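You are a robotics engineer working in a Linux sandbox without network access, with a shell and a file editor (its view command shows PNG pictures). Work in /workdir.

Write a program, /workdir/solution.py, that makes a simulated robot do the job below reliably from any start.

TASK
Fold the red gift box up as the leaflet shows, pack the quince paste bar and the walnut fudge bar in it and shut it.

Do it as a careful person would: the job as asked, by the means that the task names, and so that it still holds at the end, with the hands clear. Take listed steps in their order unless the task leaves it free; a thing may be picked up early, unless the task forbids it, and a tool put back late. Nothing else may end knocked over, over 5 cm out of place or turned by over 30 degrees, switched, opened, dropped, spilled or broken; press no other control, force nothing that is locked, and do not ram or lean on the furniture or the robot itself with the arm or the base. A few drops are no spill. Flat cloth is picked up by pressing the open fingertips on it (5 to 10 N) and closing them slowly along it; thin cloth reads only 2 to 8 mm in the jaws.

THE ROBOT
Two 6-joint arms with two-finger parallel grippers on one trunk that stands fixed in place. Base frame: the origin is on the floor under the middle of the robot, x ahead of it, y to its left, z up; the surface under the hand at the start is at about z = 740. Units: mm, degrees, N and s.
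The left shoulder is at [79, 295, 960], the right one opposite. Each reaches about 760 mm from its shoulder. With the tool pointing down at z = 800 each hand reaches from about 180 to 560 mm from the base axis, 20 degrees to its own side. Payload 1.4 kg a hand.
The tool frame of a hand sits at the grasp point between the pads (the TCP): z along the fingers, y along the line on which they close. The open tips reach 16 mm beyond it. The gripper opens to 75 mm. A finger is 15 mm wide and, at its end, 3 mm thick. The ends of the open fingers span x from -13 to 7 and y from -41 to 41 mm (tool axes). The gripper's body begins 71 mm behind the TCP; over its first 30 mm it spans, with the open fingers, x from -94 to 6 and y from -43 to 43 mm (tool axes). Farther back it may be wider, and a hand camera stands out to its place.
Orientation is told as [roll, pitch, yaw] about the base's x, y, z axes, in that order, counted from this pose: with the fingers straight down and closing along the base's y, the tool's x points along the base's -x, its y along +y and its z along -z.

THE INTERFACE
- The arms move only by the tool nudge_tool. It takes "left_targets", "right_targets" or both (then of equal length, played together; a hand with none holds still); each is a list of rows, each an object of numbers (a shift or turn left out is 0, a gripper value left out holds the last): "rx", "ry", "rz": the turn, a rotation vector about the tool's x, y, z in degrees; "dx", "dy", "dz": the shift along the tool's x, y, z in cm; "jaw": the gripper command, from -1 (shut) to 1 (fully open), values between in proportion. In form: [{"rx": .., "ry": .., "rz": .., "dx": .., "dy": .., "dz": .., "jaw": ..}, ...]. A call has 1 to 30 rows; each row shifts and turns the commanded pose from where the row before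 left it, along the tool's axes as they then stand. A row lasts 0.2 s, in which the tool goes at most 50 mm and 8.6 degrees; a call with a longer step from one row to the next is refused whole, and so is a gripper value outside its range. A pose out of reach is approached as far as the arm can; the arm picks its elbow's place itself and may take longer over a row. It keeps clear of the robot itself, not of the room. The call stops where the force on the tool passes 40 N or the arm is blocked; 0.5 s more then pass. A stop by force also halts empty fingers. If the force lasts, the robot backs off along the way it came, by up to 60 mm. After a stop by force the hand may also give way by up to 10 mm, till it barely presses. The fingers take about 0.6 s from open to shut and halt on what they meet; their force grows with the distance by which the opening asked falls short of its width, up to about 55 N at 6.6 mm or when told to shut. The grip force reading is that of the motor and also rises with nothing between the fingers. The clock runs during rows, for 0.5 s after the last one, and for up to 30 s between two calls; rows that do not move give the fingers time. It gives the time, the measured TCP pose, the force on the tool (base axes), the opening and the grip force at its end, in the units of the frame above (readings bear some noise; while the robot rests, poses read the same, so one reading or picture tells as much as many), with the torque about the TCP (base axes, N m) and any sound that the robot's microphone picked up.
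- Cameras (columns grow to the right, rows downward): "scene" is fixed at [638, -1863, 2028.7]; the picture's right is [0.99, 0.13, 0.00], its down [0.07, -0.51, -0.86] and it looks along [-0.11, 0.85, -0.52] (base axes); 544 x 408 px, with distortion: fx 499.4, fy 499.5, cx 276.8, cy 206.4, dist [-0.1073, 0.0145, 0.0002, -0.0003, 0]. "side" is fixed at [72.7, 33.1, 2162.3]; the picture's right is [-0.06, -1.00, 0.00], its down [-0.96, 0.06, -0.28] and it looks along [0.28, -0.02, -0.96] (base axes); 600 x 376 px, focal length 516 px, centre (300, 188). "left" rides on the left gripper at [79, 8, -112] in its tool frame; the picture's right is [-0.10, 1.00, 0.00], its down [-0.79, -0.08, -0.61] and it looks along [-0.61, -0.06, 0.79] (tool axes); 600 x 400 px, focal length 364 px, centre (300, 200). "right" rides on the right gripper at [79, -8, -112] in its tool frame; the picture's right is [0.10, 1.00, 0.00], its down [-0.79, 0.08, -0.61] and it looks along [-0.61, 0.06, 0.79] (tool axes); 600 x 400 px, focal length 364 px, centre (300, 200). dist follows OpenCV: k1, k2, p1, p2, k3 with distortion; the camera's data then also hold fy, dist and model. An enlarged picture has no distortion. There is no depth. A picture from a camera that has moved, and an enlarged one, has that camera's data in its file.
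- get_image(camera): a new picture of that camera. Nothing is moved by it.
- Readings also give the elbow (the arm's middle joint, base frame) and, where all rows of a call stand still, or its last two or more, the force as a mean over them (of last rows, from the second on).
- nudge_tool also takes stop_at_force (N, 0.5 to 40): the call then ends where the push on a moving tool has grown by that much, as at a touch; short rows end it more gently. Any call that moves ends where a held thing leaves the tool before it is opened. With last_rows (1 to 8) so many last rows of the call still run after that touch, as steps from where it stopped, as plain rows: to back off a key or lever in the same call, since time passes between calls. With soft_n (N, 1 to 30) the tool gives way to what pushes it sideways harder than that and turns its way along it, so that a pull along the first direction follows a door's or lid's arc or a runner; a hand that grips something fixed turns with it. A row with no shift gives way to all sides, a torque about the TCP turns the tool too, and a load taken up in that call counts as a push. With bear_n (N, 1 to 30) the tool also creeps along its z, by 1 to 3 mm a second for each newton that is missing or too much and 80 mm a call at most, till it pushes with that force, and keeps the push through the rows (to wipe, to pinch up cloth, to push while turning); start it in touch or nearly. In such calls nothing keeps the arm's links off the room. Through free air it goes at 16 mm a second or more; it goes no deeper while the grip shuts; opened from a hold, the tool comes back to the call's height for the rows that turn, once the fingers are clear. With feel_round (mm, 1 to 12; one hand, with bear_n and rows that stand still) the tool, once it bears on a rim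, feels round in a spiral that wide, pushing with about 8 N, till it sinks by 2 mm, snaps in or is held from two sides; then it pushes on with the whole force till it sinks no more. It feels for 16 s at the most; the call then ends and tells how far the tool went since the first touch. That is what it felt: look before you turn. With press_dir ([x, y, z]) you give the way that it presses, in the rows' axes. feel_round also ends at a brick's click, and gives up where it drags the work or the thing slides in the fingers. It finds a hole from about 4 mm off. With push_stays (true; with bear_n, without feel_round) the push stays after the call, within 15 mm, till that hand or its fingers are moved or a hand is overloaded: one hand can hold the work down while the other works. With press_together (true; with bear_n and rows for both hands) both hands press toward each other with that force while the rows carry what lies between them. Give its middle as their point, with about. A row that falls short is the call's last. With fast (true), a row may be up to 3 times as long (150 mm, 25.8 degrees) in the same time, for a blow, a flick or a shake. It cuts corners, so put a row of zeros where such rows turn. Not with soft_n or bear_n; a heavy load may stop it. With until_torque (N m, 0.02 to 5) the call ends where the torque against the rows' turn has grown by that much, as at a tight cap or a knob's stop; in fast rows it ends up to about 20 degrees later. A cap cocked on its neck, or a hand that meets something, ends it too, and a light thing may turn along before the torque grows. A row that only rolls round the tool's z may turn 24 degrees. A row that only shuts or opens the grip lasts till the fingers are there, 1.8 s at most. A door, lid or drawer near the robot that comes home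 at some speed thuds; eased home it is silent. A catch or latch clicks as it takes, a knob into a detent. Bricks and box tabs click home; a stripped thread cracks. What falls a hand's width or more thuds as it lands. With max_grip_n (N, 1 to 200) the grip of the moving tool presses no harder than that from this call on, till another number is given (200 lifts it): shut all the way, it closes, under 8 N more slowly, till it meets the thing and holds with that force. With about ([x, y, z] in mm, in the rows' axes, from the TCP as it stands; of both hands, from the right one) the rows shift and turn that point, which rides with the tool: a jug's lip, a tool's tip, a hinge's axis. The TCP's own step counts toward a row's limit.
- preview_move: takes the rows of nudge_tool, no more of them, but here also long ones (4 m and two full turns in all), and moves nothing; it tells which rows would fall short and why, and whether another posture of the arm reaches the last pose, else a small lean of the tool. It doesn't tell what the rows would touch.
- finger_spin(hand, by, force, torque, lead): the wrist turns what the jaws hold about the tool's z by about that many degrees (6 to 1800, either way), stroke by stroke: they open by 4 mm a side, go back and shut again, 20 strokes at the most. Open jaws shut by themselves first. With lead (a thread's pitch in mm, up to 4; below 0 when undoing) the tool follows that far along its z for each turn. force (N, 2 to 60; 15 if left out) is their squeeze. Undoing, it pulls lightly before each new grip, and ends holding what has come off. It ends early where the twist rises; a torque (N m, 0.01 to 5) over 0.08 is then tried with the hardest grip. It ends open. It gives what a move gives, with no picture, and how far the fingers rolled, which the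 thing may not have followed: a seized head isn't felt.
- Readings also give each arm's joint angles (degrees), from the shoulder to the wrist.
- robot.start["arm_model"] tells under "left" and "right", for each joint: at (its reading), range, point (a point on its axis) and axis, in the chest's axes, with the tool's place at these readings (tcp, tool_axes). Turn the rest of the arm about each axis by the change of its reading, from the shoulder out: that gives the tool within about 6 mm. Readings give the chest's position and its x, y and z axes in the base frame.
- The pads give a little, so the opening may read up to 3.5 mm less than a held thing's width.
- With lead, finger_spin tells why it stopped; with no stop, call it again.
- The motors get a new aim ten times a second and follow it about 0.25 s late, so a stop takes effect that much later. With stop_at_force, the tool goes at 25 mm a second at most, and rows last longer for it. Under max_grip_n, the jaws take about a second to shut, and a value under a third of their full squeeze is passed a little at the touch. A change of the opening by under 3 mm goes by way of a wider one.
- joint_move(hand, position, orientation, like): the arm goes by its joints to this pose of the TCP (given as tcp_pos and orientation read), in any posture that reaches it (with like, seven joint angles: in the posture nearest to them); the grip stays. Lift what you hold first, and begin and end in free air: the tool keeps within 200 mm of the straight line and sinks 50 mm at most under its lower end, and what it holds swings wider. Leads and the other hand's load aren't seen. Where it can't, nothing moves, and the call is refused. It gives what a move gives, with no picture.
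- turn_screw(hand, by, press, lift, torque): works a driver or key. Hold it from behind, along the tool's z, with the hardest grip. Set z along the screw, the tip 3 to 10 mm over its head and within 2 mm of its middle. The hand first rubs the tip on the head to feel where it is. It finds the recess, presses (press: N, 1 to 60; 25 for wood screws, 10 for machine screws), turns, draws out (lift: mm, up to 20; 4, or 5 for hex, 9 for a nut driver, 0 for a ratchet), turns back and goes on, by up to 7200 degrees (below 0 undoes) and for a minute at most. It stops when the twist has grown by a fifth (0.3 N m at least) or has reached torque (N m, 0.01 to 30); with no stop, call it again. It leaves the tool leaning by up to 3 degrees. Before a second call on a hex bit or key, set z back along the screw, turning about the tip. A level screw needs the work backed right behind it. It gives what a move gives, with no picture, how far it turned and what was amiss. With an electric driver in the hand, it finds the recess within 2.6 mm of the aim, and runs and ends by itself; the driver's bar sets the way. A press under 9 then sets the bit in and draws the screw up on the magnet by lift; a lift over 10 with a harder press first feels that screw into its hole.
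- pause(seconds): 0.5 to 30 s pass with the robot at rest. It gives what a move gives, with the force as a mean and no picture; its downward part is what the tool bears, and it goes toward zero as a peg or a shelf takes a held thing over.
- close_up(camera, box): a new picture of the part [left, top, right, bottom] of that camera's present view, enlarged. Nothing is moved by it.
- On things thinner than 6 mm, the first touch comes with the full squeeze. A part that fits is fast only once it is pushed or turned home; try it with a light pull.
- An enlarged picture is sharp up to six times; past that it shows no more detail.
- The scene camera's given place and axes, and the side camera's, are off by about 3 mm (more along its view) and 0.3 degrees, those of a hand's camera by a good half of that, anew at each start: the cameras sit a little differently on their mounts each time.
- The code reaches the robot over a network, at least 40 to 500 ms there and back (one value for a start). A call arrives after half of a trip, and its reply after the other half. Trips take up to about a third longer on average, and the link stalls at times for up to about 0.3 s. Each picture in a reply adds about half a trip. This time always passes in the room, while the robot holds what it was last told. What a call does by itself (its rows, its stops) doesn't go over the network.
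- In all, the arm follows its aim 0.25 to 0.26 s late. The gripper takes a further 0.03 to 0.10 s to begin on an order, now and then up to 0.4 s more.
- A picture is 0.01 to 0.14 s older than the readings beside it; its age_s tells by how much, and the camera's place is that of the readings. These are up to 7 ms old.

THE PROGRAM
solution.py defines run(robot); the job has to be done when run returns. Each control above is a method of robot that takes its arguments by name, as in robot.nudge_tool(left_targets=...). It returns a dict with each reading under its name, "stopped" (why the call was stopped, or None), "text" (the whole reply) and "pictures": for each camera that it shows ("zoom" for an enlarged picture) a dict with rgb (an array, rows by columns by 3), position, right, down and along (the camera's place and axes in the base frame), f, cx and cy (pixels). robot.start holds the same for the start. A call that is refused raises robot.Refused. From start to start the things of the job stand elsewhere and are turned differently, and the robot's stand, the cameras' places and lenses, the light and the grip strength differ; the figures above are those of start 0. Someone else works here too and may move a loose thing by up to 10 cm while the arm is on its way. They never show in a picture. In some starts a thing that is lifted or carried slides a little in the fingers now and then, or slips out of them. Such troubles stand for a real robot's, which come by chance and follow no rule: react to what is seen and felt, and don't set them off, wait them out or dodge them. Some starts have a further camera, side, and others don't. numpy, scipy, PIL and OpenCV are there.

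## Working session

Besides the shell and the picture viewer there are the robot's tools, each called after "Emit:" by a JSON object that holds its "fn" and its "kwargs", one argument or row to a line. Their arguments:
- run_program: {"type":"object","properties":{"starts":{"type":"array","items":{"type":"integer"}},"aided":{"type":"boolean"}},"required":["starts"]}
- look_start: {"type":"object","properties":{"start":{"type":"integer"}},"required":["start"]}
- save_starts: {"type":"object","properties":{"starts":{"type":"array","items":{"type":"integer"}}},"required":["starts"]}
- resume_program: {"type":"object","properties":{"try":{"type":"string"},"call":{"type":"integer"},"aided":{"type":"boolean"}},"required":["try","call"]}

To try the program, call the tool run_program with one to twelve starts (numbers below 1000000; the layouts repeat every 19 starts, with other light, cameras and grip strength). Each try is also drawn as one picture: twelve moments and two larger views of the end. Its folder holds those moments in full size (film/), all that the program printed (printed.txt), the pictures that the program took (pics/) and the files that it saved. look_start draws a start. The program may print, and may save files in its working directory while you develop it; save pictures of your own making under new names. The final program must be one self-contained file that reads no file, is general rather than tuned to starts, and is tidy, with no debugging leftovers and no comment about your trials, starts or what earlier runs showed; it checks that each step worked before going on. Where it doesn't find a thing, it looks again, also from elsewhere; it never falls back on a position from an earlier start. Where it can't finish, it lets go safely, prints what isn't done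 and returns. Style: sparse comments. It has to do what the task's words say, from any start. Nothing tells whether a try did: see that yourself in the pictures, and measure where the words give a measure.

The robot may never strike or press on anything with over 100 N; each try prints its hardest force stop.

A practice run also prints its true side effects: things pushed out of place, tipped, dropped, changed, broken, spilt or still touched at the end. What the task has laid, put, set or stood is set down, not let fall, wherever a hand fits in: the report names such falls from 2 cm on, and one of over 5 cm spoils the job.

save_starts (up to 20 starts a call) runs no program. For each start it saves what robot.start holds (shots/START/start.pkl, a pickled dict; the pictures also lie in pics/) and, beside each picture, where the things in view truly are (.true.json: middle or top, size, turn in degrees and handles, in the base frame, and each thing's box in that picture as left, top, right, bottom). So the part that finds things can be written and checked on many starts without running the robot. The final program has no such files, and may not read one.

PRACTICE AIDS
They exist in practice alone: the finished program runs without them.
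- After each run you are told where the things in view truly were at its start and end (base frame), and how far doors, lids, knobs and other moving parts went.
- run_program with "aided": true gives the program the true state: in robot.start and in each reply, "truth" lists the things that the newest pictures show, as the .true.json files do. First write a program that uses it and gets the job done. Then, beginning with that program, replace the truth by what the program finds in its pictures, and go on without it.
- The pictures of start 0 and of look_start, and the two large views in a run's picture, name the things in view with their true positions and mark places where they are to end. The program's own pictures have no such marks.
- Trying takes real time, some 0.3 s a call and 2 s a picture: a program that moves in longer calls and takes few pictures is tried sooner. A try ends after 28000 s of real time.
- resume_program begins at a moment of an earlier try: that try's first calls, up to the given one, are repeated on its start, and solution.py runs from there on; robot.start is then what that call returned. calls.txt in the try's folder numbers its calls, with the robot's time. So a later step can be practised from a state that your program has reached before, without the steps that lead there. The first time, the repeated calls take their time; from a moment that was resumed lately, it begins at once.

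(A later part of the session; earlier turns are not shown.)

```bash
cd /workdir; cat dev/job3.py dev/exp.py dev/log.py dev/e30.py
```

```text
    # The bars

    def grip_for(self, arm, bar):
        """A grip across the bar's width that the arm can take, or None."""
        for off, pitch, flip in product((0, 15, -15), (15, 25, 6, 35), (0, 180)):
            step = Step(bar.at(0, 0, 10), hand(bar['yaw'] + flip + off, pitch), jaw=1, tip=(0, 0, 16.5))
            if arm.comfort([step, step.but(60 * UP)]) > 8:
                return step

    def coax(self, arm, name):
        """Turns a bar that lies badly for the fingers by pushing on one of its corners."""
        bar, ways = self.bars[name], []
        for u, v in product((-1, 1), (-1, 1)):
            way = [Step(p, hand(np.degrees(np.arctan2(*(arm.chain.points[0] - p)[1::-1])), np.clip((arm.distance(p) - 430) / 4.5, 0, 50)), jaw=-1)
                   for across, w in ((58, 60), (58, 7), (-10, 7), (10, 70)) for p in [bar.at(32 * u, across * v, w)]]
            after = Box(*bar.at(0, -20 * v)[:2], bar['yaw'] - 50 * u * v)
            if arm.comfort(way) > 3:
                ways.append((self.grip_for(arm, after) is None, abs(arm.distance(after.t) - 400), way, after))
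        if not ways:
            raise Failed('the %s is out of reach' % name)
        *_, way, self.bars[name] = min(ways, key=lambda option: option[:2])
        self.rig.swing({arm: way[0]})
        self.rig.move({arm: way[1:]}, 50)
        self.note('coaxed', arm)

    def pick(self, arm, name):
        """Takes a bar across its width. It is looked at till the hand stands ready right before it. Returns the grip."""
        for _ in range(6):
            before = self.bars[name]
            grip = self.grip_for(arm, before)
            self.rig.swing({arm: grip.but(grip.R @ vec(10, 0, -80)) if grip else arm.eye_on(before.t, 300)}, rest=2)
            self.see_bar(arm, name)
            if remaining(before, self.bars[name]) < 70:
                grip = self.grip_for(arm, self.bars[name])
                if grip:
                    break
                self.coax(arm, name)
        else:
            raise Failed('the %s cannot be taken' % name)
        self.rig.move({arm: [grip.but(40 * UP), grip.but(22 * UP)]})
        self.rig.settle([arm], 2, 1)
        self.note('over bar', arm)
        self.rig.move({arm: [grip]}, 50, trimmed=True)
        self.rig.move({arm: [grip.but(jaw=-1)]}, rest=5, trimmed=True, max_grip_n=25)
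        self.note('gripped', arm)
        self.check_hold(arm, name)
        return grip.but(jaw=-1)

    def check_hold(self, arm, name):
        if not 45 < arm.width < 56:
            raise Failed('the %s is not in the fingers' % name)

    def shift_bar(self, arm, name, spot):
        grip = self.pick(arm, name)
        pitch = np.degrees(np.arccos(-grip.R[2, 2]))
        put = Step(spot.at(0, 0, 10), hand(spot['yaw'] + 180, pitch), tip=grip.tip)
        self.rig.move({arm: [grip.but(32 * UP, speed=80), put.but(32 * UP), put.but(12 * UP), put.but(speed=30)]}, rest=2)
        self.note('down', arm)
        self.rig.move({arm: [put.but(jaw=1), put.but(15 * UP, speed=40), put.but(90 * UP)]}, rest=2, max_grip_n=200)
        self.bars[name] = spot
        self.see_bar(arm, name)
        self.rig.swing({arm: arm.parked()})

    def packed(self, name):
        u, v, _ = self.box.local(self.bars[name].t)
        return abs(u) < 40 and abs(v) < 30

    def pack(self, name, level):
        side = 1 if self.bars[name]['y'] < 0 else -1
        W, arm, _ = self.side_frame(side)
        grip = self.pick(arm, name)
        pitch = np.degrees(np.arccos(-grip.R[2, 2]))
        put = W((2, 88.3, CARD + 10 + 19 * level), hand(270, pitch), tip=grip.tip)
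        high = TABLE + 115 - put.at[2]
        self.rig.move({arm: [grip.but(40 * UP, speed=80), grip.but(105 * UP)]})
        self.rig.swing({arm: put.but(high * UP + W.R @ vec(-20, -130, 0))}, 150)
        self.rig.move({arm: [put.but(high * UP), put.but((high - 25) * UP)]})
        self.rig.settle([arm], 2, 1)
        self.note('over box', arm)
        self.rig.move({arm: [put.but(12 * UP), put.but(speed=30)]}, 70, rest=2, trimmed=True)
        self.note('down', arm)
        self.rig.move({arm: [put.but(jaw=opening(59))]}, rest=2, trimmed=True, max_grip_n=200)
        self.rig.move({arm: [put.but(15 * UP, speed=40), put.but(high * UP), put.but(high * UP + W.R @ vec(-40, -130, 40))]}, trimmed=True)
        self.note('packed', arm)
        self.bars[name] = Box(self.box['x'], self.box['y'], self.box['yaw'])
        self.see('back', 'lid', 'tuck')

    # The lid

    def on_tuck(self, side, slope, lean, width=0, push=(0, 0, 0), back=0):
        """The pinch on the tuck, whose crease lies `slope` degrees ahead of upright; the hand leans to the front."""
        W = self.side_frame(side)[0]
        a, b = np.radians([slope, lean])
        step = W((57 - 105 * np.sin(a) - 17 * np.sin(b), 63, 66 + 105 * np.cos(a) + 17 * np.cos(b)), hand(270, 40, lean),
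                 push, opening(width), END)
        return step.but(-back * step.R[:, 2])

    def slope(self):
        return self.box['back'] + self.box['lid'] - 90

    def hold_lid(self, side):
        arm = self.side_frame(side)[1]
        self.rig.swing({arm: self.on_tuck(side, self.slope(), 14, 70, back=75)})
        self.rig.move({arm: [self.on_tuck(side, self.slope(), 8, 70), self.on_tuck(side, self.slope(), 8)]}, rest=3)
        self.note('tuck gripped', arm)
        if not 1 < arm.width < 6:
            raise Failed('the tuck is not in the fingers')
        self.rig.move({arm: [self.on_tuck(side, -7, 6, 0, (0, 0, -9))]}, 40)
        self.expect(back=87, lid=-4)
        self.note('lid held', arm)

    def release_lid(self, side, slope, lean):
        arm = self.side_frame(side)[1]
        self.rig.move({arm: [self.on_tuck(side, slope, lean)]}, 60)
        self.rig.move({arm: [self.on_tuck(side, slope, lean, 25)]}, rest=2)
        self.rig.move({arm: [self.on_tuck(side, slope, lean, 25, back=75)]})
        self.note('lid free', arm)

    def fold_wing(self, side):
        """One hand holds the lid by its tuck while the other gathers the wing against the lid."""
        self.hold_lid(-side)
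        W, arm, other = self.side_frame(side)
        name, held = 'wing' + letter(side), other.step()
        E, t = self.box.panels()['lid']
        F = W.moved(W.local(E @ vec(side * 76.6, 184, CARD / 2) + t))

        def around(angle, width, force=0.0, radius=45, speed=None):
            c, s = cos_sin(angle)
            R = hand(102 - angle / 26, -45, min(0, (angle - 120) / 8))
            return F(vec(1.3 * c - radius * s, -1.3 * s - radius * c, 0), R, force * vec(-c, s, 0), opening(width),
                     (7, -width / 2 - (3 if angle < 90 else 0), 16.5), speed)
        self.rig.swing({arm: around(0, 0, radius=100).but(F.R @ vec(-40, 0, 40))})
        self.rig.move({arm: [around(-12, 0, radius=90), around(-22, 0, radius=50)]}, 120)
        self.note('behind', arm)
        for part in (((-8, 40, 1), (8, 75, 2.5), (30, 75, 3.5), (55, 75, 3.5), (80, 75, 3.5), (100, 75, 3.5)), ((120, 66, 3.5), (140, 44, 2), (155, 22, 0))):
            steps = [around(*step) for step in part]
            self.rig.move({arm: steps, other: [held.but(push=held.push - 0.7 * step.push) for step in steps]}, 40)
            self.note('wing %d' % part[-1][0], arm)
        self.rig.pause(5)
        self.note('held', arm, other)
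        self.rig.move({arm: [around(150, 50), around(125, 72), around(95, 75), around(60, 75, radius=70, speed=80),
                             around(60, 0, radius=130, speed=120)]}, 40)
        self.release_lid(-side, -7, 8)
        self.expect(**{name: 91})
        self.see('back', 'lid', 'tuck', name)

    def bend_tuck(self, side=-1):
        self.hold_lid(side)
        arm = self.side_frame(side)[1]
        self.rig.move({arm: [self.on_tuck(side, slope, lean, 0, (1.5, 0, -6)) for slope, lean in ((-12, 25), (-16, 50), (-19, 70), (-20, 88))]}, 100)
        self.note('tuck', arm)
        self.rig.pause(4)
        self.release_lid(side, -2, 58)
        self.expect(tuck=58)
        self.see('back', 'lid', 'tuck')

    def shut(self, side=-1):
        """Sets the fingers astride the lid and the tuck, carries the tuck in behind the front wall and presses the lid home."""
        W, arm, _ = self.side_frame(side)

        def section(slope):
            """The tuck's crease, the way from there down the lid, and the lid's outward normal."""
            c, s = cos_sin(slope)
            return vec(np.interp(slope, (0, 25), (61, 54)) - 105.1 * s, 80, 66 + 105.1 * c), vec(s, 0, -c), vec(c, 0, s)

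        def rear(at, lean, width, push):
            return W(at, hand(270, 40, lean), push, opening(width), (7, -width / 2, 16.5))

        def astride(slope, tuck, lean, radius, down=0.0, force=0.0):
            crease, _, normal = section(slope)
            _, along, out = section(slope + tuck)
            across = section(lean)[2]
            front = crease - radius * along + CARD / 2 * out
            width = ((crease - front) @ normal + CARD / 2) / (normal @ across) + np.clip((130 - slope - tuck) * 0.7, 0, 24)
            return rear(front + width * across, lean, width, -down * UP - force * normal)

        def on_lid(slope, lean, force, width=75):
            crease, along, normal = section(slope)
            return rear(crease + 30 * along + CARD / 2 * normal, lean, width, -force * normal)
        start = astride(-6, 55, 8, 38)
        self.rig.swing({arm: start.but(W.R @ vec(-20, -40, 50))})
        self.rig.move({arm: [start.but(25 * UP, speed=120)] + [astride(*step) for step in ((-6, 59, 8, 36), (-2, 85, 4, 34, 1), (4, 102, 0, 34, 2))]}, 60)
        self.note('astride', arm)
        self.rig.move({arm: [astride(*step) for step in ((9, 114, 0, 37, 4), (14, 122, 2, 38, 4), (28, 122, 14, 38, 2, 1.5), (45, 122, 28, 38, 1.5, 2.5),
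                                                        (58, 122, 39, 38, 1.5, 3), (67, 122, 44, 38, 1.5, 3))]}, 80)
        self.note('in', arm)
        self.rig.move({arm: [on_lid(68, 24, 3, 44), on_lid(70, 10, 3, 58), on_lid(78, 8, 4)]}, 80)
        self.note('open', arm)
        home = on_lid(90, 8, 10)
        self.rig.move({arm: [home.but(push=home.push + W.R @ vec(-2, 0, 0))]}, 40)
        self.note('close', arm)
        self.rig.pause(12)
        self.note('held', arm)
        self.rig.move({arm: [home.but(push=-3 * UP), home.but(15 * UP, push=(0, 0, 0), speed=12), home.but(70 * UP, push=(0, 0, 0))]})
        self.note('off', arm)
        self.expect(back=89, lid=88, tuck=90)
        self.see('back', 'lid')


np.set_printoptions(precision=1,suppress=True,linewidth=170)
SHORT={'front wall':'front','back wall':'back','lid':'lid','tuck flap':'tuck'}
for _s,_n in (('left','L'),('right','R')):
    for _a,_b in (('front ear','fear'),('back ear','bear'),('lid wing','wing'),('outer wall','outer'),('wall top','top'),('inner wall','inner')): SHORT[_s+' '+_a]=_b+_n
def truth(r):
    out={}
    for t in r.get('truth',[]):
        if t['name']=='red gift box': out['box']=(t['centre'],t['yaw'],t['tilt'])
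        elif 'now' in t: out[SHORT[t['name'][13:]]]=t['now']
        elif 'bar' in t['name']: out[t['name']]=(t['centre'],t['yaw'])
    return out
def run(robot):
    robot=Logged(robot)
    try: go(robot)
    except Failed as e: print('== NOT DONE',e)
    finally:
        robot.save(); _pk.dump(SEEN,open('seen.pkl','wb'))
DRY=False; SEEN=[]
def dbg(a,q,m): b=a.balls(q); return f' miss {m:.0f} q {np.degrees(q).round()} low {(b[:,2]-b[:,3]).min()-TABLE:.0f}'
def lean_note(a,step,lean): print('== lean',a.name,lean,step.at.round())
def _freeze(v):
    if isinstance(v,Box): return ('Box',type(v).__name__,v.state)
    if isinstance(v,dict): return {k:_freeze(x) for k,x in v.items()}
    return v
def _thaw(v):
    if isinstance(v,tuple) and v and isinstance(v[0],str) and v[0]=='Box': return globals()[v[1]](**v[2])
    if isinstance(v,dict): return {k:_thaw(x) for k,x in v.items()}
    return v
class X(Job):
    """experiment helper"""
    def __init__(s,robot):
        s.robot=robot; s.T={}; s.live=set()
        if STATE:
            import base64,zlib
            d=_pk.loads(zlib.decompress(base64.b64decode(STATE))); now=robot.start
            for c in d['start']['pictures'].values(): c['rgb']=np.zeros((8,8,3),'u1')
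            robot.start=d['start']; Job.__init__(s,robot); s.T=d['T']; robot.n=d['n']; s.__dict__.update(_thaw(d['extra']))
            for a in s.rig.arms:
                a.rest_at(d[a.name]['aim']); a.__dict__.update(d[a.name])
            s.upd(now)
            if s.box is None: s.box=s.real
        else: Job.__init__(s,robot); s.upd(robot.start)
        s.L,s.R=s.arms; globals()['JOB']=s; robot.hook=s.upd
    def mark(s,name):
        extra=_freeze({k:v for k,v in s.__dict__.items() if k not in('robot','rig','arms','L','R','T','live')})
        st={k:v for k,v in s.robot.start.items() if k not in('truth','pictures','text')}
        st['pictures']={c:{k:v for k,v in p.items() if k!='rgb'} for c,p in s.robot.start['pictures'].items()}
        d=dict(start=st,T=s.T,n=s.robot.n,extra=extra,**{a.name:{k:getattr(a,k) for k in('cal','side','jaw','aim','sent','q','want','trim','push','tip','width')} for a in s.rig.arms})
        _pk.dump(d,open(f'mark_{name}.pkl','wb')); print('MARK',name,s.robot.n,'t',s.rig.last.get('time_s'),'real',round(_time.time()-s.robot.t0))
    def survey(s):
        box=s.box=s.real; S=[]
        for n in BARS: s.bars[n]=Box(*s.T[n][0][:2],s.T[n][1]) if n in s.T else None
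        for a in s.arms: s.rig.jump(a,vec(330,a.sign*300,930),DOWN)
        for a in s.arms:
            for *w,d in SURVEY:
                q=survey_joints(a,box.at(0,20),w,d)
                if q is None: print('== no pose',a.name,w); continue
                P=a.true(q)
                s.rig.swing({a:Step(*P,tip=(0,0,0))},rest=3)
                if DRY: continue
                v=s.rig.look(a); t=sight(v,box); s.keep('survey',[v],())
                if t: S.append((v,t))
                else: print('no sight',a.name,w)
            s.rig.swing({a:Step(vec(330,a.sign*300,930),DOWN)})
        if not DRY:
            b,m=calibrate(S,box); print('cal',b.state,s.T['box'],m,[a.cal.round(2).tolist() for a in s.rig.arms])
            b,m=calibrate(S,box,(.3,.3,.3)); print('cal',b.state,m,[a.cal.round(2).tolist() for a in s.rig.arms])
        for n in BARS: s.bars[n]=Box(*s.T[n][0][:2],s.T[n][1])
    def upd(s,r):
        t=truth(r); s.T.update(t)
        if t: s.prev=s.live; s.live=set(t); s.fresh=getattr(s,'fresh',set())|s.live
    def note(s,tag,*arms):
        for a in arms: s.st(a,tag)
    def expect(s,**k): s.box=s.box.but(**k)
    def keep(s,kind,views,names):
        if not DRY: SEEN.append(dict(kind=kind,n=s.robot.n,names=names,box=s.box.state,bars=_freeze(s.bars),T=dict(s.T),fresh=set(s.fresh),pinned=s.pinned,
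            hands={a.name:(*a.pose(),a.width,a.q) for a in s.arms},cal={a.name:a.cal for a in s.arms},views=[dict(rgb=v.rgb,f=v.f,c=v.c,p=v.p,R=v.R,arm=v.arm.name,q=v.q,side=v.side) for v in views]))
    def see(s,*names):
        s.fresh=set(); V=s.eyes(); s.fresh=set(s.live)|getattr(s,'prev',set()) if len(V)>1 else set(s.live)
        if DRY: return
        s.keep('box',V,names); c,y,_=s.T['box']
        s.box=s.box.but(x=c[0],y=c[1],yaw=y,**{k:v for k,v in s.T.items() if k in PANELS and k in s.fresh}); s.fresh=set()
        print('see',s.robot.n,s.state())
    def see_bar(s,arm,name):
        v=s.rig.look(arm)
        if DRY: return
        s.keep('bar',[v],name); c,y=s.T[name]; s.bars[name]=Box(c[0],c[1],y); print('bar',name,c,y)
    @property
    def real(s):
        c,y,_=s.T['box']; return Box(c[0],c[1],y,**{k:v for k,v in s.T.items() if k in PANELS})
    def mv(s,a,steps,speed=120,tag=None,**k):
        s.rig.move({a:steps},speed,**k)
        if tag is not None: s.st(a,tag)
    def st(s,a,tag=''):
        b=s.real if 'box' in s.T else s.box; tip=b.local(a.point()); g=a.step(); w=np.degrees(logm(g.R@a.pose()[1].T))@b.R
        snd=[l for l in s.rig.last.get('text','').split('\n') if 'heard' in l]
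        i=lambda v:'(%d %d %d)'%tuple(np.round(v))
        print(tag,a.name[0],s.robot.n,'tip',i(tip),'err',i(b.local(g.at)-tip),'F',i(a.force@b.R),'w%.1f'%a.width,'|',s.state(),*snd)
    def state(s):
        if 'box' not in s.T: return ''
        return ' '.join(f'{k}={v:.{int(abs(v)<3)}f}' for k,v in s.T.items() if k in PANELS and abs(v)>0.45 and k in s.live)+' box %d,%d,%d %d %d'%(*s.T['box'][0],*s.T['box'][1:])
import pickle as _pk, time as _time
class Logged:
    """dev only: records every call and reply"""
    def __init__(s, robot):
        s._r=robot; s.start=robot.start; s.Refused=robot.Refused; s.log=[('start',{},robot.start)]; s.t0=_time.time(); s.n=0; s.hook=lambda r:0
    def __getattr__(s,name):
        f=getattr(s._r,name)
        def g(**k):
            s.n+=1
            r=f(**k); s.log.append((name,k,{a:b for a,b in r.items() if a!='pictures'})); s.hook(r); return r
        return g
    def save(s):
        _pk.dump(s.log,open('log.pkl','wb')); print('real time',round(_time.time()-s.t0,1),'calls',s.n)
def go(robot):
    X(robot).work()
```

```bash
cd /workdir; cat dev/kin.py dev/boxm.py dev/vis.py dev/plan.py dev/show.py
```

```text
import re
from contextlib import suppress
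from copy import copy
from itertools import product

import numpy as np
import cv2
from scipy.ndimage import map_coordinates
from scipy.optimize import least_squares
from scipy.spatial.transform import Rotation

DOWN = np.diag([-1.0, 1.0, -1.0])
REAL = [0, 1, 3, 4, 5, 6]


def vec(*a):
    return np.array(a, float)


def unit(v):
    v = np.asarray(v, float)
    return v / np.linalg.norm(v)


def expm(w):
    return cv2.Rodrigues(np.asarray(w, float))[0]


def logm(R):
    return Rotation.from_matrix(R).as_rotvec()


def turn(axis, deg):
    return expm(unit(axis) * np.radians(deg))


def from_rpy(rpy):
    return Rotation.from_euler('xyz', rpy, degrees=True).as_matrix() @ DOWN


def to_rpy(R):
    return Rotation.from_matrix(R @ DOWN).as_euler('xyz', degrees=True)


class Chain:
    """Kinematics of one arm in the base frame; joint angles in radians."""

    def __init__(self, model, chest):
        self.q0 = np.radians(np.array(model['at'])[REAL])
        self.lo, self.hi = np.radians(np.array(model['range'])[REAL]).T
        self.points = np.array(model['point'])[REAL] + chest
        self.axes = [unit(a) for a in np.array(model['axis'])[REAL]]
        self.tcp = np.array(model['tcp']) + chest
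        self.tool = Rotation.from_matrix(np.array(model['tool_axes']).T).as_matrix()

    def fk(self, q):
        R, t = np.eye(3), np.zeros(3)
        axes, points = [], []
        for a, c, d in zip(self.axes, self.points, q - self.q0):
            axes.append(R @ a)
            points.append(R @ c + t)
            E = expm(a * d)
            R, t = R @ E, t + R @ (c - E @ c)
        p = R @ self.tcp + t
        axes, points = np.array(axes), np.array(points)
        J = np.hstack([np.cross(axes, p - points), axes]).T
        return p, R @ self.tool, J, points

    def ik(self, p, R, q, clip=True):
        q = np.array(q, float)
        w = vec(1, 1, 1, 200, 200, 200)
        for _ in range(40):
            p1, R1, J, _ = self.fk(q)
            e = np.r_[p - p1, logm(R @ R1.T)] * w
            if np.linalg.norm(e) < 0.01:
                break
            J = J * w[:, None]
            dq = np.linalg.solve(J.T @ J + 25 * np.eye(6), J.T @ e)
            q += dq * min(1, 0.5 / np.abs(dq).max())
            if clip:
                q = np.clip(q, self.lo, self.hi)
        return q, np.linalg.norm(e)


# The blank, in its own frame: u to the right, v towards the lid, w up from the table.
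TABLE = 740.0
CARD = 2.6


def mirrored(half):
    return half + [(-u, v) for u, v in half[::-1]]


def blank_panels():
    """name: (parent, point on the crease, direction of the crease, outline)"""
    ear = [(84.9, 57.2), (131.6, 57.4), (135.3, 61.2), (135.3, 101.5), (110.3, 115.5), (84.9, 117.3)]
    wing = [(76.6, 122.5), (87.6, 124), (99.3, 129.5), (111, 138.8), (122.6, 151.8), (133.6, 167.1),
            (133.6, 198.1), (76.6, 217.9)]
    panels = {
        'base': (None, (0, 0), (1, 0), mirrored([(88.3, -54.1), (88.3, 54.1)])),
        'front': ('base', (0, -54.1), (-1, 0), mirrored(
            [(4, -109), (9.3, -112.8), (11, -119.2), (86, -119.2), (86, -54.1)])),
        'back': ('base', (0, 54.1), (1, 0), mirrored([(86, 54.1), (86, 120)])),
        'lid': ('back', (0, 118.8), (1, 0), mirrored([(77.8, 118.8), (77.8, 225.1)])),
        'tuck': ('lid', (0, 223.9), (1, 0), mirrored(
            [(72.8, 223.9), (72.8, 261), (71.1, 269.6), (66.2, 276.9), (58.9, 281.8), (50.3, 283.5)])),
    }
    for s, n in ((1, 'R'), (-1, 'L')):
        for name, parent, at, outline in (
                ('fear', 'front', 84.9, [(u, -v) for u, v in ear[::-1]]),
                ('bear', 'back', 84.9, ear),
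                ('wing', 'lid', 76.6, wing),
                ('outer', 'base', 88.3, [(88.3, -54.3), (99, -55.5), (154.6, -55.5), (154.6, 55.5), (99, 55.5), (88.3, 54.3)]),
                ('top', 'outer' + n, 153.4, [(153.4, -51.5), (160, -51.5), (160, 51.5), (153.4, 51.5)]),
                ('inner', 'top' + n, 160.0, [(160, -51.5), (223.7, -48.3), (223.7, 48.3), (160, 51.5)])):
            panels[name + n] = (parent, (s * at, 0), (0, -s), [(s * u, v) for u, v in outline[::s]])
    return panels


PANELS = blank_panels()


def panel_poses(folds):
    """Turn and shift of each panel from the flat blank, for fold angles in degrees."""
    poses = {}
    for name, (parent, at, axis, _) in PANELS.items():
        R, t = poses[parent] if parent else (np.eye(3), np.zeros(3))
        angle = folds.get(name, 0)
        if angle:
            c, E = vec(*at, CARD / 2), turn((*axis, 0), angle)
            R, t = R @ E, t + R @ (c - E @ c)
        poses[name] = R, t
    return poses


def edge_samples(outline, step=4.0):
    points, along = [], []
    for a, b in zip(outline, outline[1:] + outline[:1]):
        a, b = vec(*a, 0), vec(*b, 0)
        n = int(round(np.linalg.norm(b - a) / step))
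        for i in range(n):
            points.append(a + (b - a) * (i + 0.5) / n)
            along.append(unit(b - a))
    return np.array(points), np.array(along)


EDGES = {name: edge_samples(p[3]) for name, p in PANELS.items()}
CORNERS = {name: np.array([(u, v, w) for u, v in p[3] for w in (0, CARD)]) for name, p in PANELS.items()}


class Box:
    """Where the box lies and how far each crease is folded."""

    def __init__(self, x, y, yaw, **folds):
        self.state = dict(x=x, y=y, yaw=yaw, **folds)
        self.R, self.t = turn((0, 0, 1), yaw), vec(x, y, TABLE)

    def __getitem__(self, name):
        return self.state.get(name, 0.0)

    def but(self, **changes):
        return Box(**{**self.state, **changes})

    def at(self, u, v, w=0.0):
        return self.R @ vec(u, v, w) + self.t

    def local(self, p):
        return (p - self.t) @ self.R

    def panels(self):
        return {name: (self.R @ R, self.R @ t + self.t) for name, (R, t) in panel_poses(self.state).items()}


class View:
    """A picture without distortion and its camera's pose."""

    def __init__(self, picture):
        self.f, self.c = picture['f'], vec(picture['cx'], picture['cy'])
        self.rgb = picture['rgb']
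        if 'dist' in picture:
            K = np.array([[self.f, 0, self.c[0] - 0.5], [0, picture['fy'], self.c[1] - 0.5], [0, 0, 1]])
            self.rgb = cv2.undistort(self.rgb, K, np.array(picture['dist'], float))
        self.p = vec(*picture['position'])
        self.R = Rotation.from_matrix(np.c_[picture['right'], picture['down'], picture['along']]).as_matrix()
        smooth = cv2.GaussianBlur(self.rgb.astype(np.float32), (0, 0), 0.7)
        self.light = smooth.mean(2)
        self.red = (smooth[..., 0] - smooth[..., 1:].max(2)) / (smooth[..., 0] + 15)
        card = self.red > 0.5
        self.bright = np.median(self.light[card]) * 1.1 if card.sum() > 50 else 50.0

    def project(self, X, shift=None):
        p, R = self.p, self.R
        if shift is not None:
            p, R = p + shift[:3], expm(np.radians(shift[3:])) @ R
        d = (X - p) @ R
        return self.f * d[..., :2] / np.maximum(d[..., 2:], 5.0) + self.c

    def sample(self, image, x, outside=np.nan):
        return map_coordinates(image, [x[..., 1] - 0.5, x[..., 0] - 0.5], order=1, cval=outside)

    def evidence(self):
        """1 on red card, -1 on what is light and not red, 0 on what may be a hand."""
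        return np.float32(self.red > 0.42) - np.float32((self.red < 0.3) & (self.light > self.bright))

    def silhouette(self, box, shift=None):
        mask = np.zeros(self.red.shape, np.uint8)
        for name, (R, t) in box.panels().items():
            x = self.project(CORNERS[name] @ R.T + t, shift)
            cv2.fillConvexPoly(mask, cv2.convexHull(np.int32(np.clip(x - 0.5, -2e4, 2e4) * 8)), 1, shift=3)
        return mask

    def matches(self, box, shift, reach):
        """For points on the model's outline, the nearest step from red to light along the normal."""
        mask, found = self.silhouette(box, shift), {}
        steps = np.arange(-reach - 4, reach + 4.01, 0.5)
        for name, (R, t) in box.panels().items():
            P, T = EDGES[name]
            N = np.cross(T, (0, 0, 1))
            x, ahead, out, top = (self.project((P + d) @ R.T + t, shift) for d in (0, T, N, vec(0, 0, CARD)))
            n = (ahead - x)[:, ::-1] * (-1, 1)
            n *= (np.sign(((out - x) * n).sum(1)) / (np.linalg.norm(n, axis=1) + 1e-9))[:, None]
            upper = (((top - x) * n).sum(1) > 0)[:, None]
            x, P = np.where(upper, top, x), P + upper * vec(0, 0, CARD)
            free = (self.sample(mask, x + 2.5 * n, 1) == 0) & (self.sample(mask, x + 5 * n, 1) == 0)
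            P, x, n = P[free], x[free], n[free]
            line = x[:, None] + steps[:, None] * n[:, None]
            red, light = self.sample(self.red, line), self.sample(self.light, line)
            step = ((red[:, 7:-8] > 0.4) & (red[:, 8:-7] <= 0.4) & (red[:, 15:] < 0.28)
                    & (light[:, 15:] > self.bright))
            i = np.flatnonzero(step.any(1))
            if len(i):
                k = np.where(step[i], np.abs(steps[7:-8]), 1e9).argmin(1) + 7
                offset = steps[k] + 0.5 * (red[i, k] - 0.4) / (red[i, k] - red[i, k + 1])
                found[name] = P[i], n[i], x[i] + offset[:, None] * n[i]
        return found


def fit_box(views, box, free, slack, reaches):
    """Fits the box's `free` values (name: spread) and each camera's pose (spread `slack`) to the outline.

    Returns the box, the cameras' shifts and the number of close edge points on each panel."""
    names = list(free)
    spread = np.r_[list(free.values()), np.repeat(np.array(slack * len(views), float), 3)]
    x = np.zeros(len(spread))

    def unpack(x):
        x = x * spread
        return box.but(**{n: box[n] + d for n, d in zip(names, x)}), x[len(names):].reshape(-1, 6)

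    def errors(x):
        model, shifts = unpack(x)
        poses = model.panels()
        return [(name, ((view.project(P @ poses[name][0].T + poses[name][1], shift) - to) * n).sum(1))
                for view, shift, found in zip(views, shifts, seen) for name, (P, n, to) in found.items()]

    for reach in reaches:
        model, shifts = unpack(x)
        seen = [view.matches(model, shift, reach) for view, shift in zip(views, shifts)]
        if not any(seen):
            return box, unpack(x * 0)[1], {}
        scale = max(reach / 5, 0.7)
        for _ in range(3):
            e = np.concatenate([e for _, e in errors(x)])
            J = np.array([np.concatenate([e for _, e in errors(x + d)]) - e for d in np.eye(len(x)) * 1e-4]).T * 1e4
            w = 0.3 / (scale ** 2 + e ** 2)
            x = x - np.linalg.solve(J.T @ (J * w[:, None]) + np.eye(len(x)), J.T @ (w * e) + x)
    close = {}
    for name, e in errors(x):
        close[name] = close.get(name, 0) + int((np.abs(e) < 1.5).sum())
    return *unpack(x), close


GRID = 4.0


def table_grid(w=0.0):
    x, y = np.meshgrid(np.arange(0, 1100, GRID), np.arange(-800, 800, GRID))
    return np.dstack([x, y, np.full_like(x, TABLE + w)])


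def search_blank(views):
    """The flat blank's rough place, by template, and the share of it that shows red."""
    grid = table_grid(CARD)
    seen = [view.sample(view.evidence(), view.project(grid), 0) for view in views]
    score = np.float32(np.max(seen, 0) + 0.3 * np.minimum(np.min(seen, 0), 0) * (np.max(seen, 0) <= 0))
    best = 0.0, None
    for yaw in range(-180, 180, 5):
        shape = np.zeros((161, 161), np.float32)
        for panel in PANELS.values():
            outline = np.array(panel[3]) @ turn((0, 0, 1), yaw)[:2, :2].T
            cv2.fillPoly(shape, [np.int32(np.round(outline / GRID + 80))], 1)
        kernel = 2 * shape - cv2.dilate(shape, np.ones((9, 9)))
        _, top, _, (i, j) = cv2.minMaxLoc(cv2.filter2D(score, -1, kernel, borderType=cv2.BORDER_CONSTANT))
        top /= np.abs(kernel).sum()
        if top > best[0]:
            best = top, Box(*grid[j, i, :2], yaw)
    return best[1], best[0]


# Nooks of the blank's outline in pairs; a fingertip in each cages the blank.
NOOKS = [((145, -65), (-145, 65)), ((145, -65), (-113, 127)), ((145, -65), (-87, 226)),
         ((113, 127), (-113, 127)), ((0, -119), (87, 226))]
RIM = np.vstack([EDGES[name][0][::3] for name in PANELS])


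def wrapped(angle):
    return (angle + 180) % 360 - 180


def apart(a, b):
    return (np.linalg.norm(a[:, None, :3] - b[None, :, :3], axis=2) - a[:, None, 3] - b[None, :, 3]).min()


def slid(box, goal, s):
    return box.but(x=box['x'] + (goal['x'] - box['x']) * s, y=box['y'] + (goal['y'] - box['y']) * s,
                   yaw=box['yaw'] + wrapped(goal['yaw'] - box['yaw']) * s)


def remaining(box, goal):
    return np.linalg.norm(box.t - goal.t) + 3 * abs(wrapped(box['yaw'] - goal['yaw']))


def plan_slide(arms, box, goal, near, far):
    """The nooks for the two arms, and the place nearest to the goal that they can bring the blank to."""
    pairs = [[(s * u, v) for u, v in pair[::k]] for pair in NOOKS for s in (1, -1) for k in (1, -1)]
    turn_by = wrapped(goal['yaw'] - box['yaw'])
    ends = [Box(goal['x'] + dx, goal['y'] + dy, box['yaw'] + turn_by * s)
            for s in (1, 0.85, 0.7, 0.55, 0.4, 0.2, 0) for dx in (0, -30, 30) for dy in (0, -40, 40, -80, 80)]
    for end in sorted(ends, key=lambda end: remaining(end, goal)):
        way = [slid(box, end, s) for s in np.linspace(0, 1, 7)]
        if max((RIM @ b.R[0]).max() + b['x'] for b in way) > far:
            continue
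        options = []
        for pair in pairs:
            spots = np.array([[b.at(*nook) for nook in pair] for b in way])
            reach = max(arm.distance(p) for row in spots for arm, p in zip(arms, row))
            if spots[..., 0].min() > max(near, 265) and reach < 565 and (spots[:, 0, 1] - spots[:, 1, 1]).min() > 60:
                options.append((max(reach, 470) - 0.2 * np.linalg.norm(spots[0, 0] - spots[0, 1]), pair, spots))
        for _, pair, spots in sorted(options, key=lambda option: option[0]):
            if all(apart(*(arm.balls(arm.solve(step.p, step.R)[0]) for arm, p in zip(arms, row)
                           for step in [Step(p, arm.easy(p))])) > 20 for row in spots[::2]):
                return pair, end
    return None, None
"""show.py RUN kind [indices]: contact sheet of recorded views with the true model drawn in"""
import sys,glob,pickle,numpy as np,cv2
exec(open('dev/lib.py').read())
def load(run):
    return pickle.load(open(glob.glob(f'runs/{run}*/seen.pkl')[0],'rb'))
def mkview(d):
    v=View(dict(rgb=d['rgb'],f=d['f'],cx=d['c'][0],cy=d['c'][1],position=d['p'],right=d['R'][:,0],down=d['R'][:,1],along=d['R'][:,2])); v.name=d['arm']; return v
def truebox(e):
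    c,y,_=e['T']['box']; return Box(c[0],c[1],y,**{k:v for k,v in e['T'].items() if k in PANELS})
def wire(im,v,box,shift=None,col=(0,255,255),k=1):
    for name,(R,t) in box.panels().items():
        P=np.array([(u,w,CARD/2) for u,w in PANELS[name][3]])@R.T+t
        cv2.polylines(im,[np.int32((v.project(P,shift)*k-.5)*8)],True,col,1,cv2.LINE_AA,3)
def sheet(ims,cols=3,out='pics/s.png'):
    h,w=ims[0].shape[:2]; ims=ims+[np.zeros_like(ims[0])]*(-len(ims)%cols)
    cv2.imwrite(out,np.vstack([np.hstack(ims[i:i+cols]) for i in range(0,len(ims),cols)])[...,::-1])
if __name__=='__main__':
    S=[e for e in load(sys.argv[1]) if e['kind'] in sys.argv[2].split(',')]
    if len(sys.argv)>3: S=[S[int(i)] for i in sys.argv[3].split(',')]
    ims=[]
    for i,e in enumerate(S):
        for d in e['views']:
            v=mkview(d); im=v.rgb.copy()
            if e['kind']=='covered':
                p,R=e['hands'][v.name][:2]
                for x in v.project(p+np.array(e['names'])@R.T): cv2.circle(im,tuple(np.int32(x)),1,(0,255,0),-1)
            elif len(sys.argv)<5: wire(im,v,truebox(e))
            cv2.putText(im,f"{i} n{e['n']} {v.name}",(5,15),0,.5,(0,255,0),1); ims.append(im)
    sheet(ims,min(3,len(ims)))
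```

```bash
cd /workdir; grep -n "" runs/080_start25/printed.txt | sed -n '/MARK earsL/,$p' | cut -c1-230 | head -40; echo; grep -n "" runs/080_start26/printed.txt | sed -n '/MARK earsL/,$p' | cut -c1-230 | head -30
```

```text
60:MARK earsL 116 t 295.5 real 501
61:back held l 118 tip (-77 57 23) err (2 4 8) F (0 4 -4) w0.0 | front=77 fearL=93 fearR=89 back=92 bearL=90 bearR=83 box 425,0,741 -89 0
62:back up l 119 tip (-142 -33 186) err (1 3 -1) F (0 0 -2) w0.0 | front=77 fearL=93 fearR=89 back=86 bearL=90 bearR=83 box 425,0,741 -89 0
63:front up l 120 tip (-142 -64 187) err (1 4 -2) F (1 -2 -2) w0.0 | front=89 fearL=93 fearR=89 back=86 bearL=90 bearR=83 box 425,0,741 -89 0
64:scoop up l 122 tip (-181 -13 58) err (-31 8 -6) F (-1 -1 -2) w74.9 | front=89 fearL=93 fearR=89 outerL=0.5 topL=-0.5 innerL=-0.5 back=86 bearL=90 bearR=83 box 425,1,741 -89 0
65:scoop l 123 tip (-235 -7 24) err (2 2 2) F (1 -1 1) w74.9 | front=89 fearL=93 fearR=89 outerL=0.5 topL=-0.5 innerL=-0.5 back=86 bearL=90 bearR=83 box 425,1,741 -89 0
66:under l 124 tip (-216 -11 23) err (19 1 12) F (-4 -2 4) w75.0 | front=89 fearL=93 fearR=89 outerL=1.0 topL=9 innerL=9 back=85 bearL=90 bearR=83 box 427,0,741 -90 0
67:scoop up l 127 tip (-181 -18 58) err (-32 7 -6) F (-1 0 -2) w74.9 | front=89 fearL=93 fearR=89 outerL=0.5 topL=-0.5 innerL=-0.5 back=85 bearL=90 bearR=83 box 427,0,741 -90 0
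68:scoop l 128 tip (-236 -12 25) err (2 1 1) F (0 0 1) w74.9 | front=89 fearL=93 fearR=89 outerL=0.5 topL=-0.5 innerL=-0.5 back=85 bearL=90 bearR=83 box 427,0,741 -90 0
69:under l 129 tip (-217 -18 23) err (19 2 12) F (-5 -2 2) w75.0 | front=89 fearL=93 fearR=89 outerL=1.4 topL=8 innerL=8 back=85 bearL=90 bearR=83 box 429,-1,741 -91 0
70:scoop up l 132 tip (-182 -24 57) err (-32 7 -5) F (0 0 -2) w74.9 | front=89 fearL=93 fearR=89 outerL=0.8 topL=-0.8 innerL=-0.7 back=85 bearL=90 bearR=83 box 429,-1,741 -91 0
71:scoop l 133 tip (-236 -20 23) err (1 2 3) F (1 1 1) w74.9 | front=89 fearL=93 fearR=89 outerL=0.8 topL=-0.8 innerL=-0.7 back=85 bearL=90 bearR=83 box 429,-1,741 -91 0
72:under l 134 tip (-197 -19 34) err (-1 3 1) F (0 0 1) w74.9 | front=89 fearL=93 fearR=89 topL=0.7 innerL=0.8 back=85 bearL=90 bearR=83 box 429,-1,741 -91 0
73:scoop up l 137 tip (-201 -22 55) err (-13 5 -3) F (-3 -1 -1) w75.0 | front=89 fearL=93 fearR=89 outerL=9 topL=22 innerL=15 back=85 bearL=90 bearR=83 box 429,-1,741 -91 0
74:scoop l 138 tip (-237 -23 23) err (3 5 3) F (1 0 2) w74.9 | front=89 fearL=93 fearR=89 topL=7 innerL=1.7 back=85 bearL=90 bearR=83 box 430,-1,741 -91 0
75:under l 139 tip (-198 -22 31) err (0 5 4) F (0 1 3) w74.9 | front=89 fearL=93 fearR=89 outerL=10 topL=13 innerL=6 back=85 bearL=90 bearR=83 box 430,-1,741 -91 0
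76:side 90 l 141 tip (-85 -18 117) err (-5 5 -2) F (0 -2 -1) w30.2 | front=89 fearL=93 fearR=88 outerL=84 topL=13 innerL=6 back=85 bearL=90 bearR=83 box 430,-1,741 -91 0
77:side off l 142 tip (-219 -20 155) err (1 2 -1) F (0 0 -1) w30.2 | front=89 fearL=93 fearR=88 innerL=2.2 back=85 bearL=90 bearR=83 box 430,-1,741 -91 0
78:see 144 front=89 fearL=93 fearR=88 innerL=2.2 back=85 bearL=90 bearR=83 box 430,-1,741 -91 0
79:MARK outerL 144 t 377.6 real 659
80:roll 0 l 146 tip (-87 -12 114) err (-6 7 -1) F (-1 -1 -3) w0.3 | front=89 fearL=93 fearR=88 outerL=86 topL=10 innerL=3 back=85 bearL=90 bearR=83 box 430,-1,741 -91 0
81:roll 115 l 147 tip (-53 -11 41) err (11 6 10) F (-2 -3 2) w75.1 | front=89 fearL=93 fearR=88 outerL=90 topL=96 innerL=35 back=85 bearL=90 bearR=83 box 430,-1,741 -91 0
82:roll 160 l 148 tip (-70 0 25) err (5 -5 0) F (2 -1 5) w27.9 | front=89 fearL=89 fearR=88 outerL=89 topL=97 innerL=64 back=86 bearL=89 bearR=83 box 430,0,741 -91 0
83:home l 149 tip (-80 -2 29) err (-4 -4 -3) F (0 2 1) w15.9 | front=89 fearL=90 fearR=88 outerL=90 topL=78 innerL=91 back=86 bearL=90 bearR=83 box 431,0,741 -91 0
84:rolled l 150 tip (-87 -35 112) err (3 4 -2) F (-2 -1 -1) w40.0 | front=89 fearL=89 fearR=88 outerL=51 topL=54 innerL=47 back=86 bearL=88 bearR=83 box 431,0,741 -91 0
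85:seat l 151 tip (-79 -28 66) err (-3 5 -2) F (0 -4 15) w0.0 | front=88 fearL=108 fearR=88 outerL=48 topL=55 innerL=66 back=86 bearL=108 bearR=83 box 431,0,741 -91 0
86:seated l 152 tip (-113 -28 116) err (1 5 2) F (1 1 -2) w0.0 | front=88 fearL=93 fearR=88 outerL=43 topL=54 innerL=47 back=86 bearL=90 bearR=83 box 431,0,741 -91 0
87:see 154 front=88 fearL=93 fearR=88 outerL=43 back=86 bearL=90 bearR=83 box 431,0,741 -91 0
88:roll 0 l 156 tip (-86 -12 116) err (-8 7 -3) F (0 0 -2) w0.0 | front=88 fearL=93 fearR=88 outerL=43 topL=54 innerL=47 back=86 bearL=90 bearR=83 box 431,0,741 -91 0
89:roll 115 l 157 tip (-69 -16 33) err (27 11 18) F (-3 -3 1) w75.0 | front=88 fearL=93 fearR=88 outerL=26 topL=61 innerL=50 back=86 bearL=90 bearR=83 box 431,0,741 -91 0
90:roll 160 l 158 tip (-95 -8 21) err (30 3 5) F (1 -1 8) w28.9 | front=90 fearL=77 fearR=88 topL=83 innerL=69 back=86 bearL=90 bearR=83 box 431,0,741 -91 0
91:home l 159 tip (-99 -9 29) err (16 0 -3) F (3 2 2) w14.5 | front=88 fearL=79 fearR=88 outerL=-6 outerR=1.6 topL=98 innerL=61 back=85 bearL=90 bearR=83 box 433,2,744 -92 2
92:rolled l 160 tip (-85 -35 111) err (3 3 -1) F (0 0 -3) w40.2 | front=88 fearL=90 fearR=88 outerL=12 outerR=0.6 innerL=46 back=85 bearL=90 bearR=83 box 432,2,741 -92 0
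93:seat l 161 tip (-84 -26 54) err (3 1 10) F (-1 -3 14) w0.0 | front=93 fearL=87 fearR=88 outerL=2.1 outerR=0.6 topL=64 innerL=50 back=85 bearL=90 bearR=83 box 433,2,741 -92 0
94:seated l 162 tip (-112 -34 116) err (1 8 2) F (1 -1 -2) w0.0 | front=89 fearL=82 fearR=88 outerL=6 outerR=0.6 topL=60 innerL=46 back=85 bearL=90 bearR=83 box 433,2,741 -92 0
95:see 164 front=89 fearL=82 fearR=88 outerL=6 outerR=0.6 back=85 bearL=90 bearR=83 box 433,2,741 -92 0
96:scoop up l 166 tip (-176 -16 58) err (-37 11 -6) F (0 -1 -2) w74.9 | front=89 fearL=88 fearR=88 outerL=17 outerR=0.6 topL=61 innerL=46 back=85 bearL=90 bearR=83 box 433,2,741 -92 0
97:scoop l 167 tip (-234 -5 26) err (0 0 0) F (2 0 2) w74.9 | front=89 fearL=88 fearR=88 outerR=0.6 topL=46 innerL=36 back=85 bearL=90 bearR=83 box 433,2,741 -92 0
98:under l 168 tip (-197 -9 35) err (-1 4 0) F (0 0 3) w74.9 | front=89 fearL=88 fearR=88 outerL=5 outerR=0.6 topL=48 innerL=35 back=85 bearL=90 bearR=83 box 433,2,741 -92 0
99:scoop up l 171 tip (-177 -16 58) err (-35 11 -6) F (0 0 -2) w74.9 | front=89 fearL=88 fearR=88 outerL=5 outerR=0.6 topL=48 innerL=35 back=85 bearL=90 bearR=83 box 433,2,741 -92 0

66:MARK earsL 123 t 304.1 real 479
67:back held l 125 tip (-75 56 25) err (1 5 6) F (0 5 -5) w0.0 | fearR=92 bearR=87 front=75 back=92 fearL=91 bearL=91 box 421,-1,741 -89 0
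68:back up l 126 tip (-141 -32 186) err (0 2 -1) F (1 0 -2) w0.0 | fearR=92 bearR=87 front=75 back=87 fearL=91 bearL=91 box 421,-1,741 -89 0
69:front up l 127 tip (-144 -60 187) err (3 0 -2) F (0 -2 -2) w0.0 | fearR=92 bearR=87 front=86 back=86 fearL=91 bearL=91 box 421,-1,741 -89 0
70:scoop up l 129 tip (-181 -9 59) err (-31 4 -7) F (0 0 -2) w75.0 | fearR=92 bearR=87 front=86 back=86 fearL=91 bearL=91 outerL=0.8 topL=-0.6 box 421,-1,741 -89 0
71:scoop l 130 tip (-235 -5 25) err (2 0 1) F (0 0 1) w75.0 | fearR=92 bearR=87 front=86 back=86 fearL=91 bearL=91 outerL=0.8 topL=-0.6 box 421,-1,741 -89 0
72:under l 131 tip (-216 -11 23) err (18 0 12) F (-4 -1 3) w75.1 | fearR=92 bearR=87 front=86 back=86 fearL=91 bearL=91 outerL=2.8 topL=8 innerL=8 box 423,-2,741 -90 0
73:scoop up l 134 tip (-181 -16 59) err (-33 5 -7) F (0 1 -3) w75.0 | fearR=92 bearR=87 front=86 back=86 fearL=91 bearL=91 outerL=0.7 topL=-0.7 innerL=-0.7 box 423,-2,741 -90 0
74:scoop l 135 tip (-234 -10 25) err (-1 -1 1) F (1 -1 1) w75.0 | fearR=92 bearR=87 front=86 back=86 fearL=91 bearL=91 outerL=0.7 topL=-0.7 innerL=-0.7 box 423,-2,741 -90 0
75:under l 136 tip (-216 -17 24) err (17 1 11) F (-6 -2 2) w75.1 | fearR=92 bearR=87 front=86 back=86 fearL=91 bearL=91 outerL=1.9 topL=9 innerL=9 box 425,-3,741 -91 0
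76:scoop up l 139 tip (-182 -19 59) err (-32 3 -7) F (0 0 -2) w75.0 | fearR=91 bearR=87 front=86 back=86 fearL=91 bearL=91 outerL=0.8 topL=-0.8 innerL=-0.7 box 425,-3,741 -91 0
77:scoop l 140 tip (-234 -15 25) err (-1 -2 1) F (0 0 1) w75.0 | fearR=91 bearR=87 front=86 back=86 fearL=91 bearL=91 outerL=0.8 topL=-0.8 innerL=-0.7 box 425,-3,741 -91 0
78:under l 141 tip (-196 -17 35) err (-3 1 0) F (1 0 3) w75.0 | fearR=91 bearR=87 front=86 back=86 fearL=91 bearL=91 topL=0.7 innerL=0.8 box 425,-2,741 -91 0
79:scoop up l 144 tip (-198 -21 56) err (-15 3 -4) F (-4 -1 -1) w75.1 | fearR=91 bearR=87 front=86 back=86 fearL=91 bearL=91 outerL=10 topL=22 innerL=15 box 426,-2,741 -91 0
80:scoop l 145 tip (-235 -21 24) err (0 3 2) F (1 0 2) w75.0 | fearR=91 bearR=87 front=86 back=86 fearL=91 bearL=91 topL=7 innerL=0.8 box 426,-2,741 -91 0
81:under l 146 tip (-196 -20 33) err (-2 3 2) F (-1 0 1) w75.1 | fearR=91 bearR=87 front=86 back=86 fearL=91 bearL=91 outerL=11 topL=13 innerL=6 box 426,-2,741 -91 0
82:side 90 l 148 tip (-83 -16 120) err (-7 3 -4) F (-1 -2 -1) w30.3 | fearR=91 bearR=87 front=86 back=86 fearL=91 bearL=91 outerL=84 topL=13 innerL=6 box 426,-2,741 -91 0
83:side off l 149 tip (-217 -17 157) err (-2 0 -3) F (0 1 -2) w30.2 | fearR=91 bearR=87 front=86 back=86 fearL=91 bearL=91 outerL=44 innerL=1.4 box 426,-2,741 -91 0
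84:see 151 fearR=91 bearR=87 front=86 back=86 fearL=91 bearL=91 outerL=44 innerL=1.4 box 426,-2,741 -91 0
85:MARK outerL 151 t 385.9 real 624
86:roll 0 l 153 tip (-84 -8 116) err (-9 3 -3) F (0 0 -3) w0.0 | fearR=91 bearR=87 front=86 back=86 fearL=91 bearL=91 outerL=87 topL=10 innerL=2.7 box 426,-2,741 -91 0
87:roll 115 l 154 tip (-50 -9 42) err (8 4 8) F (-2 -3 3) w74.6 | fearR=91 bearR=87 front=86 back=86 fearL=91 bearL=90 outerL=90 topL=98 innerL=27 box 426,-2,741 -91 0
88:roll 160 l 155 tip (-69 0 24) err (4 -5 1) F (2 -1 4) w28.2 | fearR=91 bearR=87 front=86 back=86 fearL=90 bearL=90 outerL=90 topL=98 innerL=62 box 426,-2,741 -91 0
89:home l 156 tip (-83 -1 29) err (-2 -6 -3) F (1 3 0) w8.8 | fearR=91 bearR=87 front=86 back=86 fearL=90 bearL=90 outerL=90 topL=68 innerL=112 box 427,-2,741 -92 0
90:rolled l 157 tip (-82 -33 112) err (-2 -1 -2) F (-1 0 -2) w40.0 | fearR=91 bearR=87 front=86 back=86 fearL=88 bearL=88 outerL=51 topL=55 innerL=60 box 428,-2,741 -92 0
91:seat l 158 tip (-78 -26 64) err (-5 1 0) F (1 -3 13) w0.0 | fearR=91 bearR=87 front=86 back=86 fearL=101 bearL=101 outerL=54 topL=47 innerL=72 box 428,-2,741 -92 0
92:seated l 159 tip (-111 -30 115) err (-2 4 3) F (2 0 -3) w0.0 | fearR=91 bearR=87 front=86 back=86 fearL=91 bearL=91 outerL=51 topL=50 innerL=60 box 428,-2,741 -92 0
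93:see 161 fearR=91 bearR=87 front=86 back=86 fearL=91 bearL=91 outerL=51 innerL=60 box 428,-2,741 -92 0
94:roll 0 l 163 tip (-81 -10 117) err (-13 5 -4) F (0 0 -3) w0.0 | fearR=91 bearR=87 front=86 back=86 fearL=91 bearL=91 outerL=51 topL=50 innerL=60 box 428,-2,741 -92 0
95:roll 115 l 164 tip (-65 -17 33) err (23 12 18) F (-4 -4 1) w74.8 | fearR=91 bearR=87 front=86 back=86 fearL=91 bearL=84 outerL=24 topL=63 innerL=62 box 428,-2,741 -92 0
```

```bash
cd /workdir; grep -l "rolled" runs/0*/printed.txt | tail -20; for f in $(grep -l "click" runs/0*/printed.txt | tail -4); do echo $f; grep -E "side 90|side off|roll |home|rolled|seat" $f | cut -c1-230 | head -20; done
```

```text
runs/045_start17/printed.txt
runs/046_start17/printed.txt
runs/047_start17/printed.txt
runs/048_start17/printed.txt
runs/050_start17/printed.txt
runs/054_start17/printed.txt
runs/055_start17/printed.txt
runs/058_start17/printed.txt
runs/059_start17/printed.txt
runs/062_start17/printed.txt
runs/063_start17/printed.txt
runs/078_start0/printed.txt
runs/080_start14/printed.txt
runs/080_start25/printed.txt
runs/080_start26/printed.txt
runs/080_start27/printed.txt
runs/056_start17/printed.txt
runs/064_start17/printed.txt
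seat 0 r 173 tip (80 -19 67) err (3 -3 -1) rot (-1 0 0) F (1 -2 3) w0.0 g36 | innerL=100 topL=79 outerL=90 front=85 back=83 fearR=90 lid=-8 outerR=90 topR=73 innerR=106 wingR=89 bearR=90 box 429,-4,741 -91 0
seat 6 r 174 tip (82 -18 62) err (2 -4 4) rot (0 0 1) F (1 -2 6) w0.0 g36 | innerL=100 topL=79 outerL=90 front=85 back=83 fearR=89 lid=-8 outerR=90 topR=79 innerR=100 wingR=89 bearR=89 box 429,-4,741 -91 0
seat 12 r 175 tip (81 -18 61) err (2 -4 5) rot (-1 0 1) F (2 -1 9) w0.0 g37 | innerL=100 topL=79 outerL=90 front=85 back=83 fearR=90 lid=-8 outerR=90 topR=80 innerR=99 wingR=89 bearR=90 box 429,-4,741 -91 0 heard: click, click
seat 18 r 176 tip (82 -19 59) err (2 -3 7) rot (-2 0 1) F (0 -2 13) w0.0 g36 | innerL=100 topL=79 outerL=90 front=85 back=83 fearR=90 lid=-8 outerR=90 topR=80 innerR=99 wingR=89 bearR=90 box 429,-4,741 -91 0
seated r 177 tip (112 -26 114) err (1 4 4) rot (1 0 0) F (0 0 -2) w0.0 g36 | innerL=100 topL=79 outerL=90 front=85 back=83 fearR=89 lid=-8 outerR=90 topR=80 innerR=99 wingR=89 bearR=90 box 429,-4,741 -91 0
runs/065_start17/printed.txt
seat r 157 tip (82 -27 59) err (1 5 5) rot (-1 -1 -1) F (3 -3 15) w0.0 g38 | innerL=100 topL=79 outerL=90 front=85 back=83 fearR=91 lid=-6 outerR=90 topR=82 innerR=97 bearR=91 box 429,-4,741 -91 0 heard: click, click
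seated r 158 tip (112 -28 116) err (1 6 2) rot (1 0 0) F (-2 0 -1) w0.0 g38 | innerL=100 topL=79 outerL=90 front=85 back=83 fearR=89 lid=-6 outerR=90 topR=82 innerR=97 bearR=89 box 429,-4,741 -91 0
```

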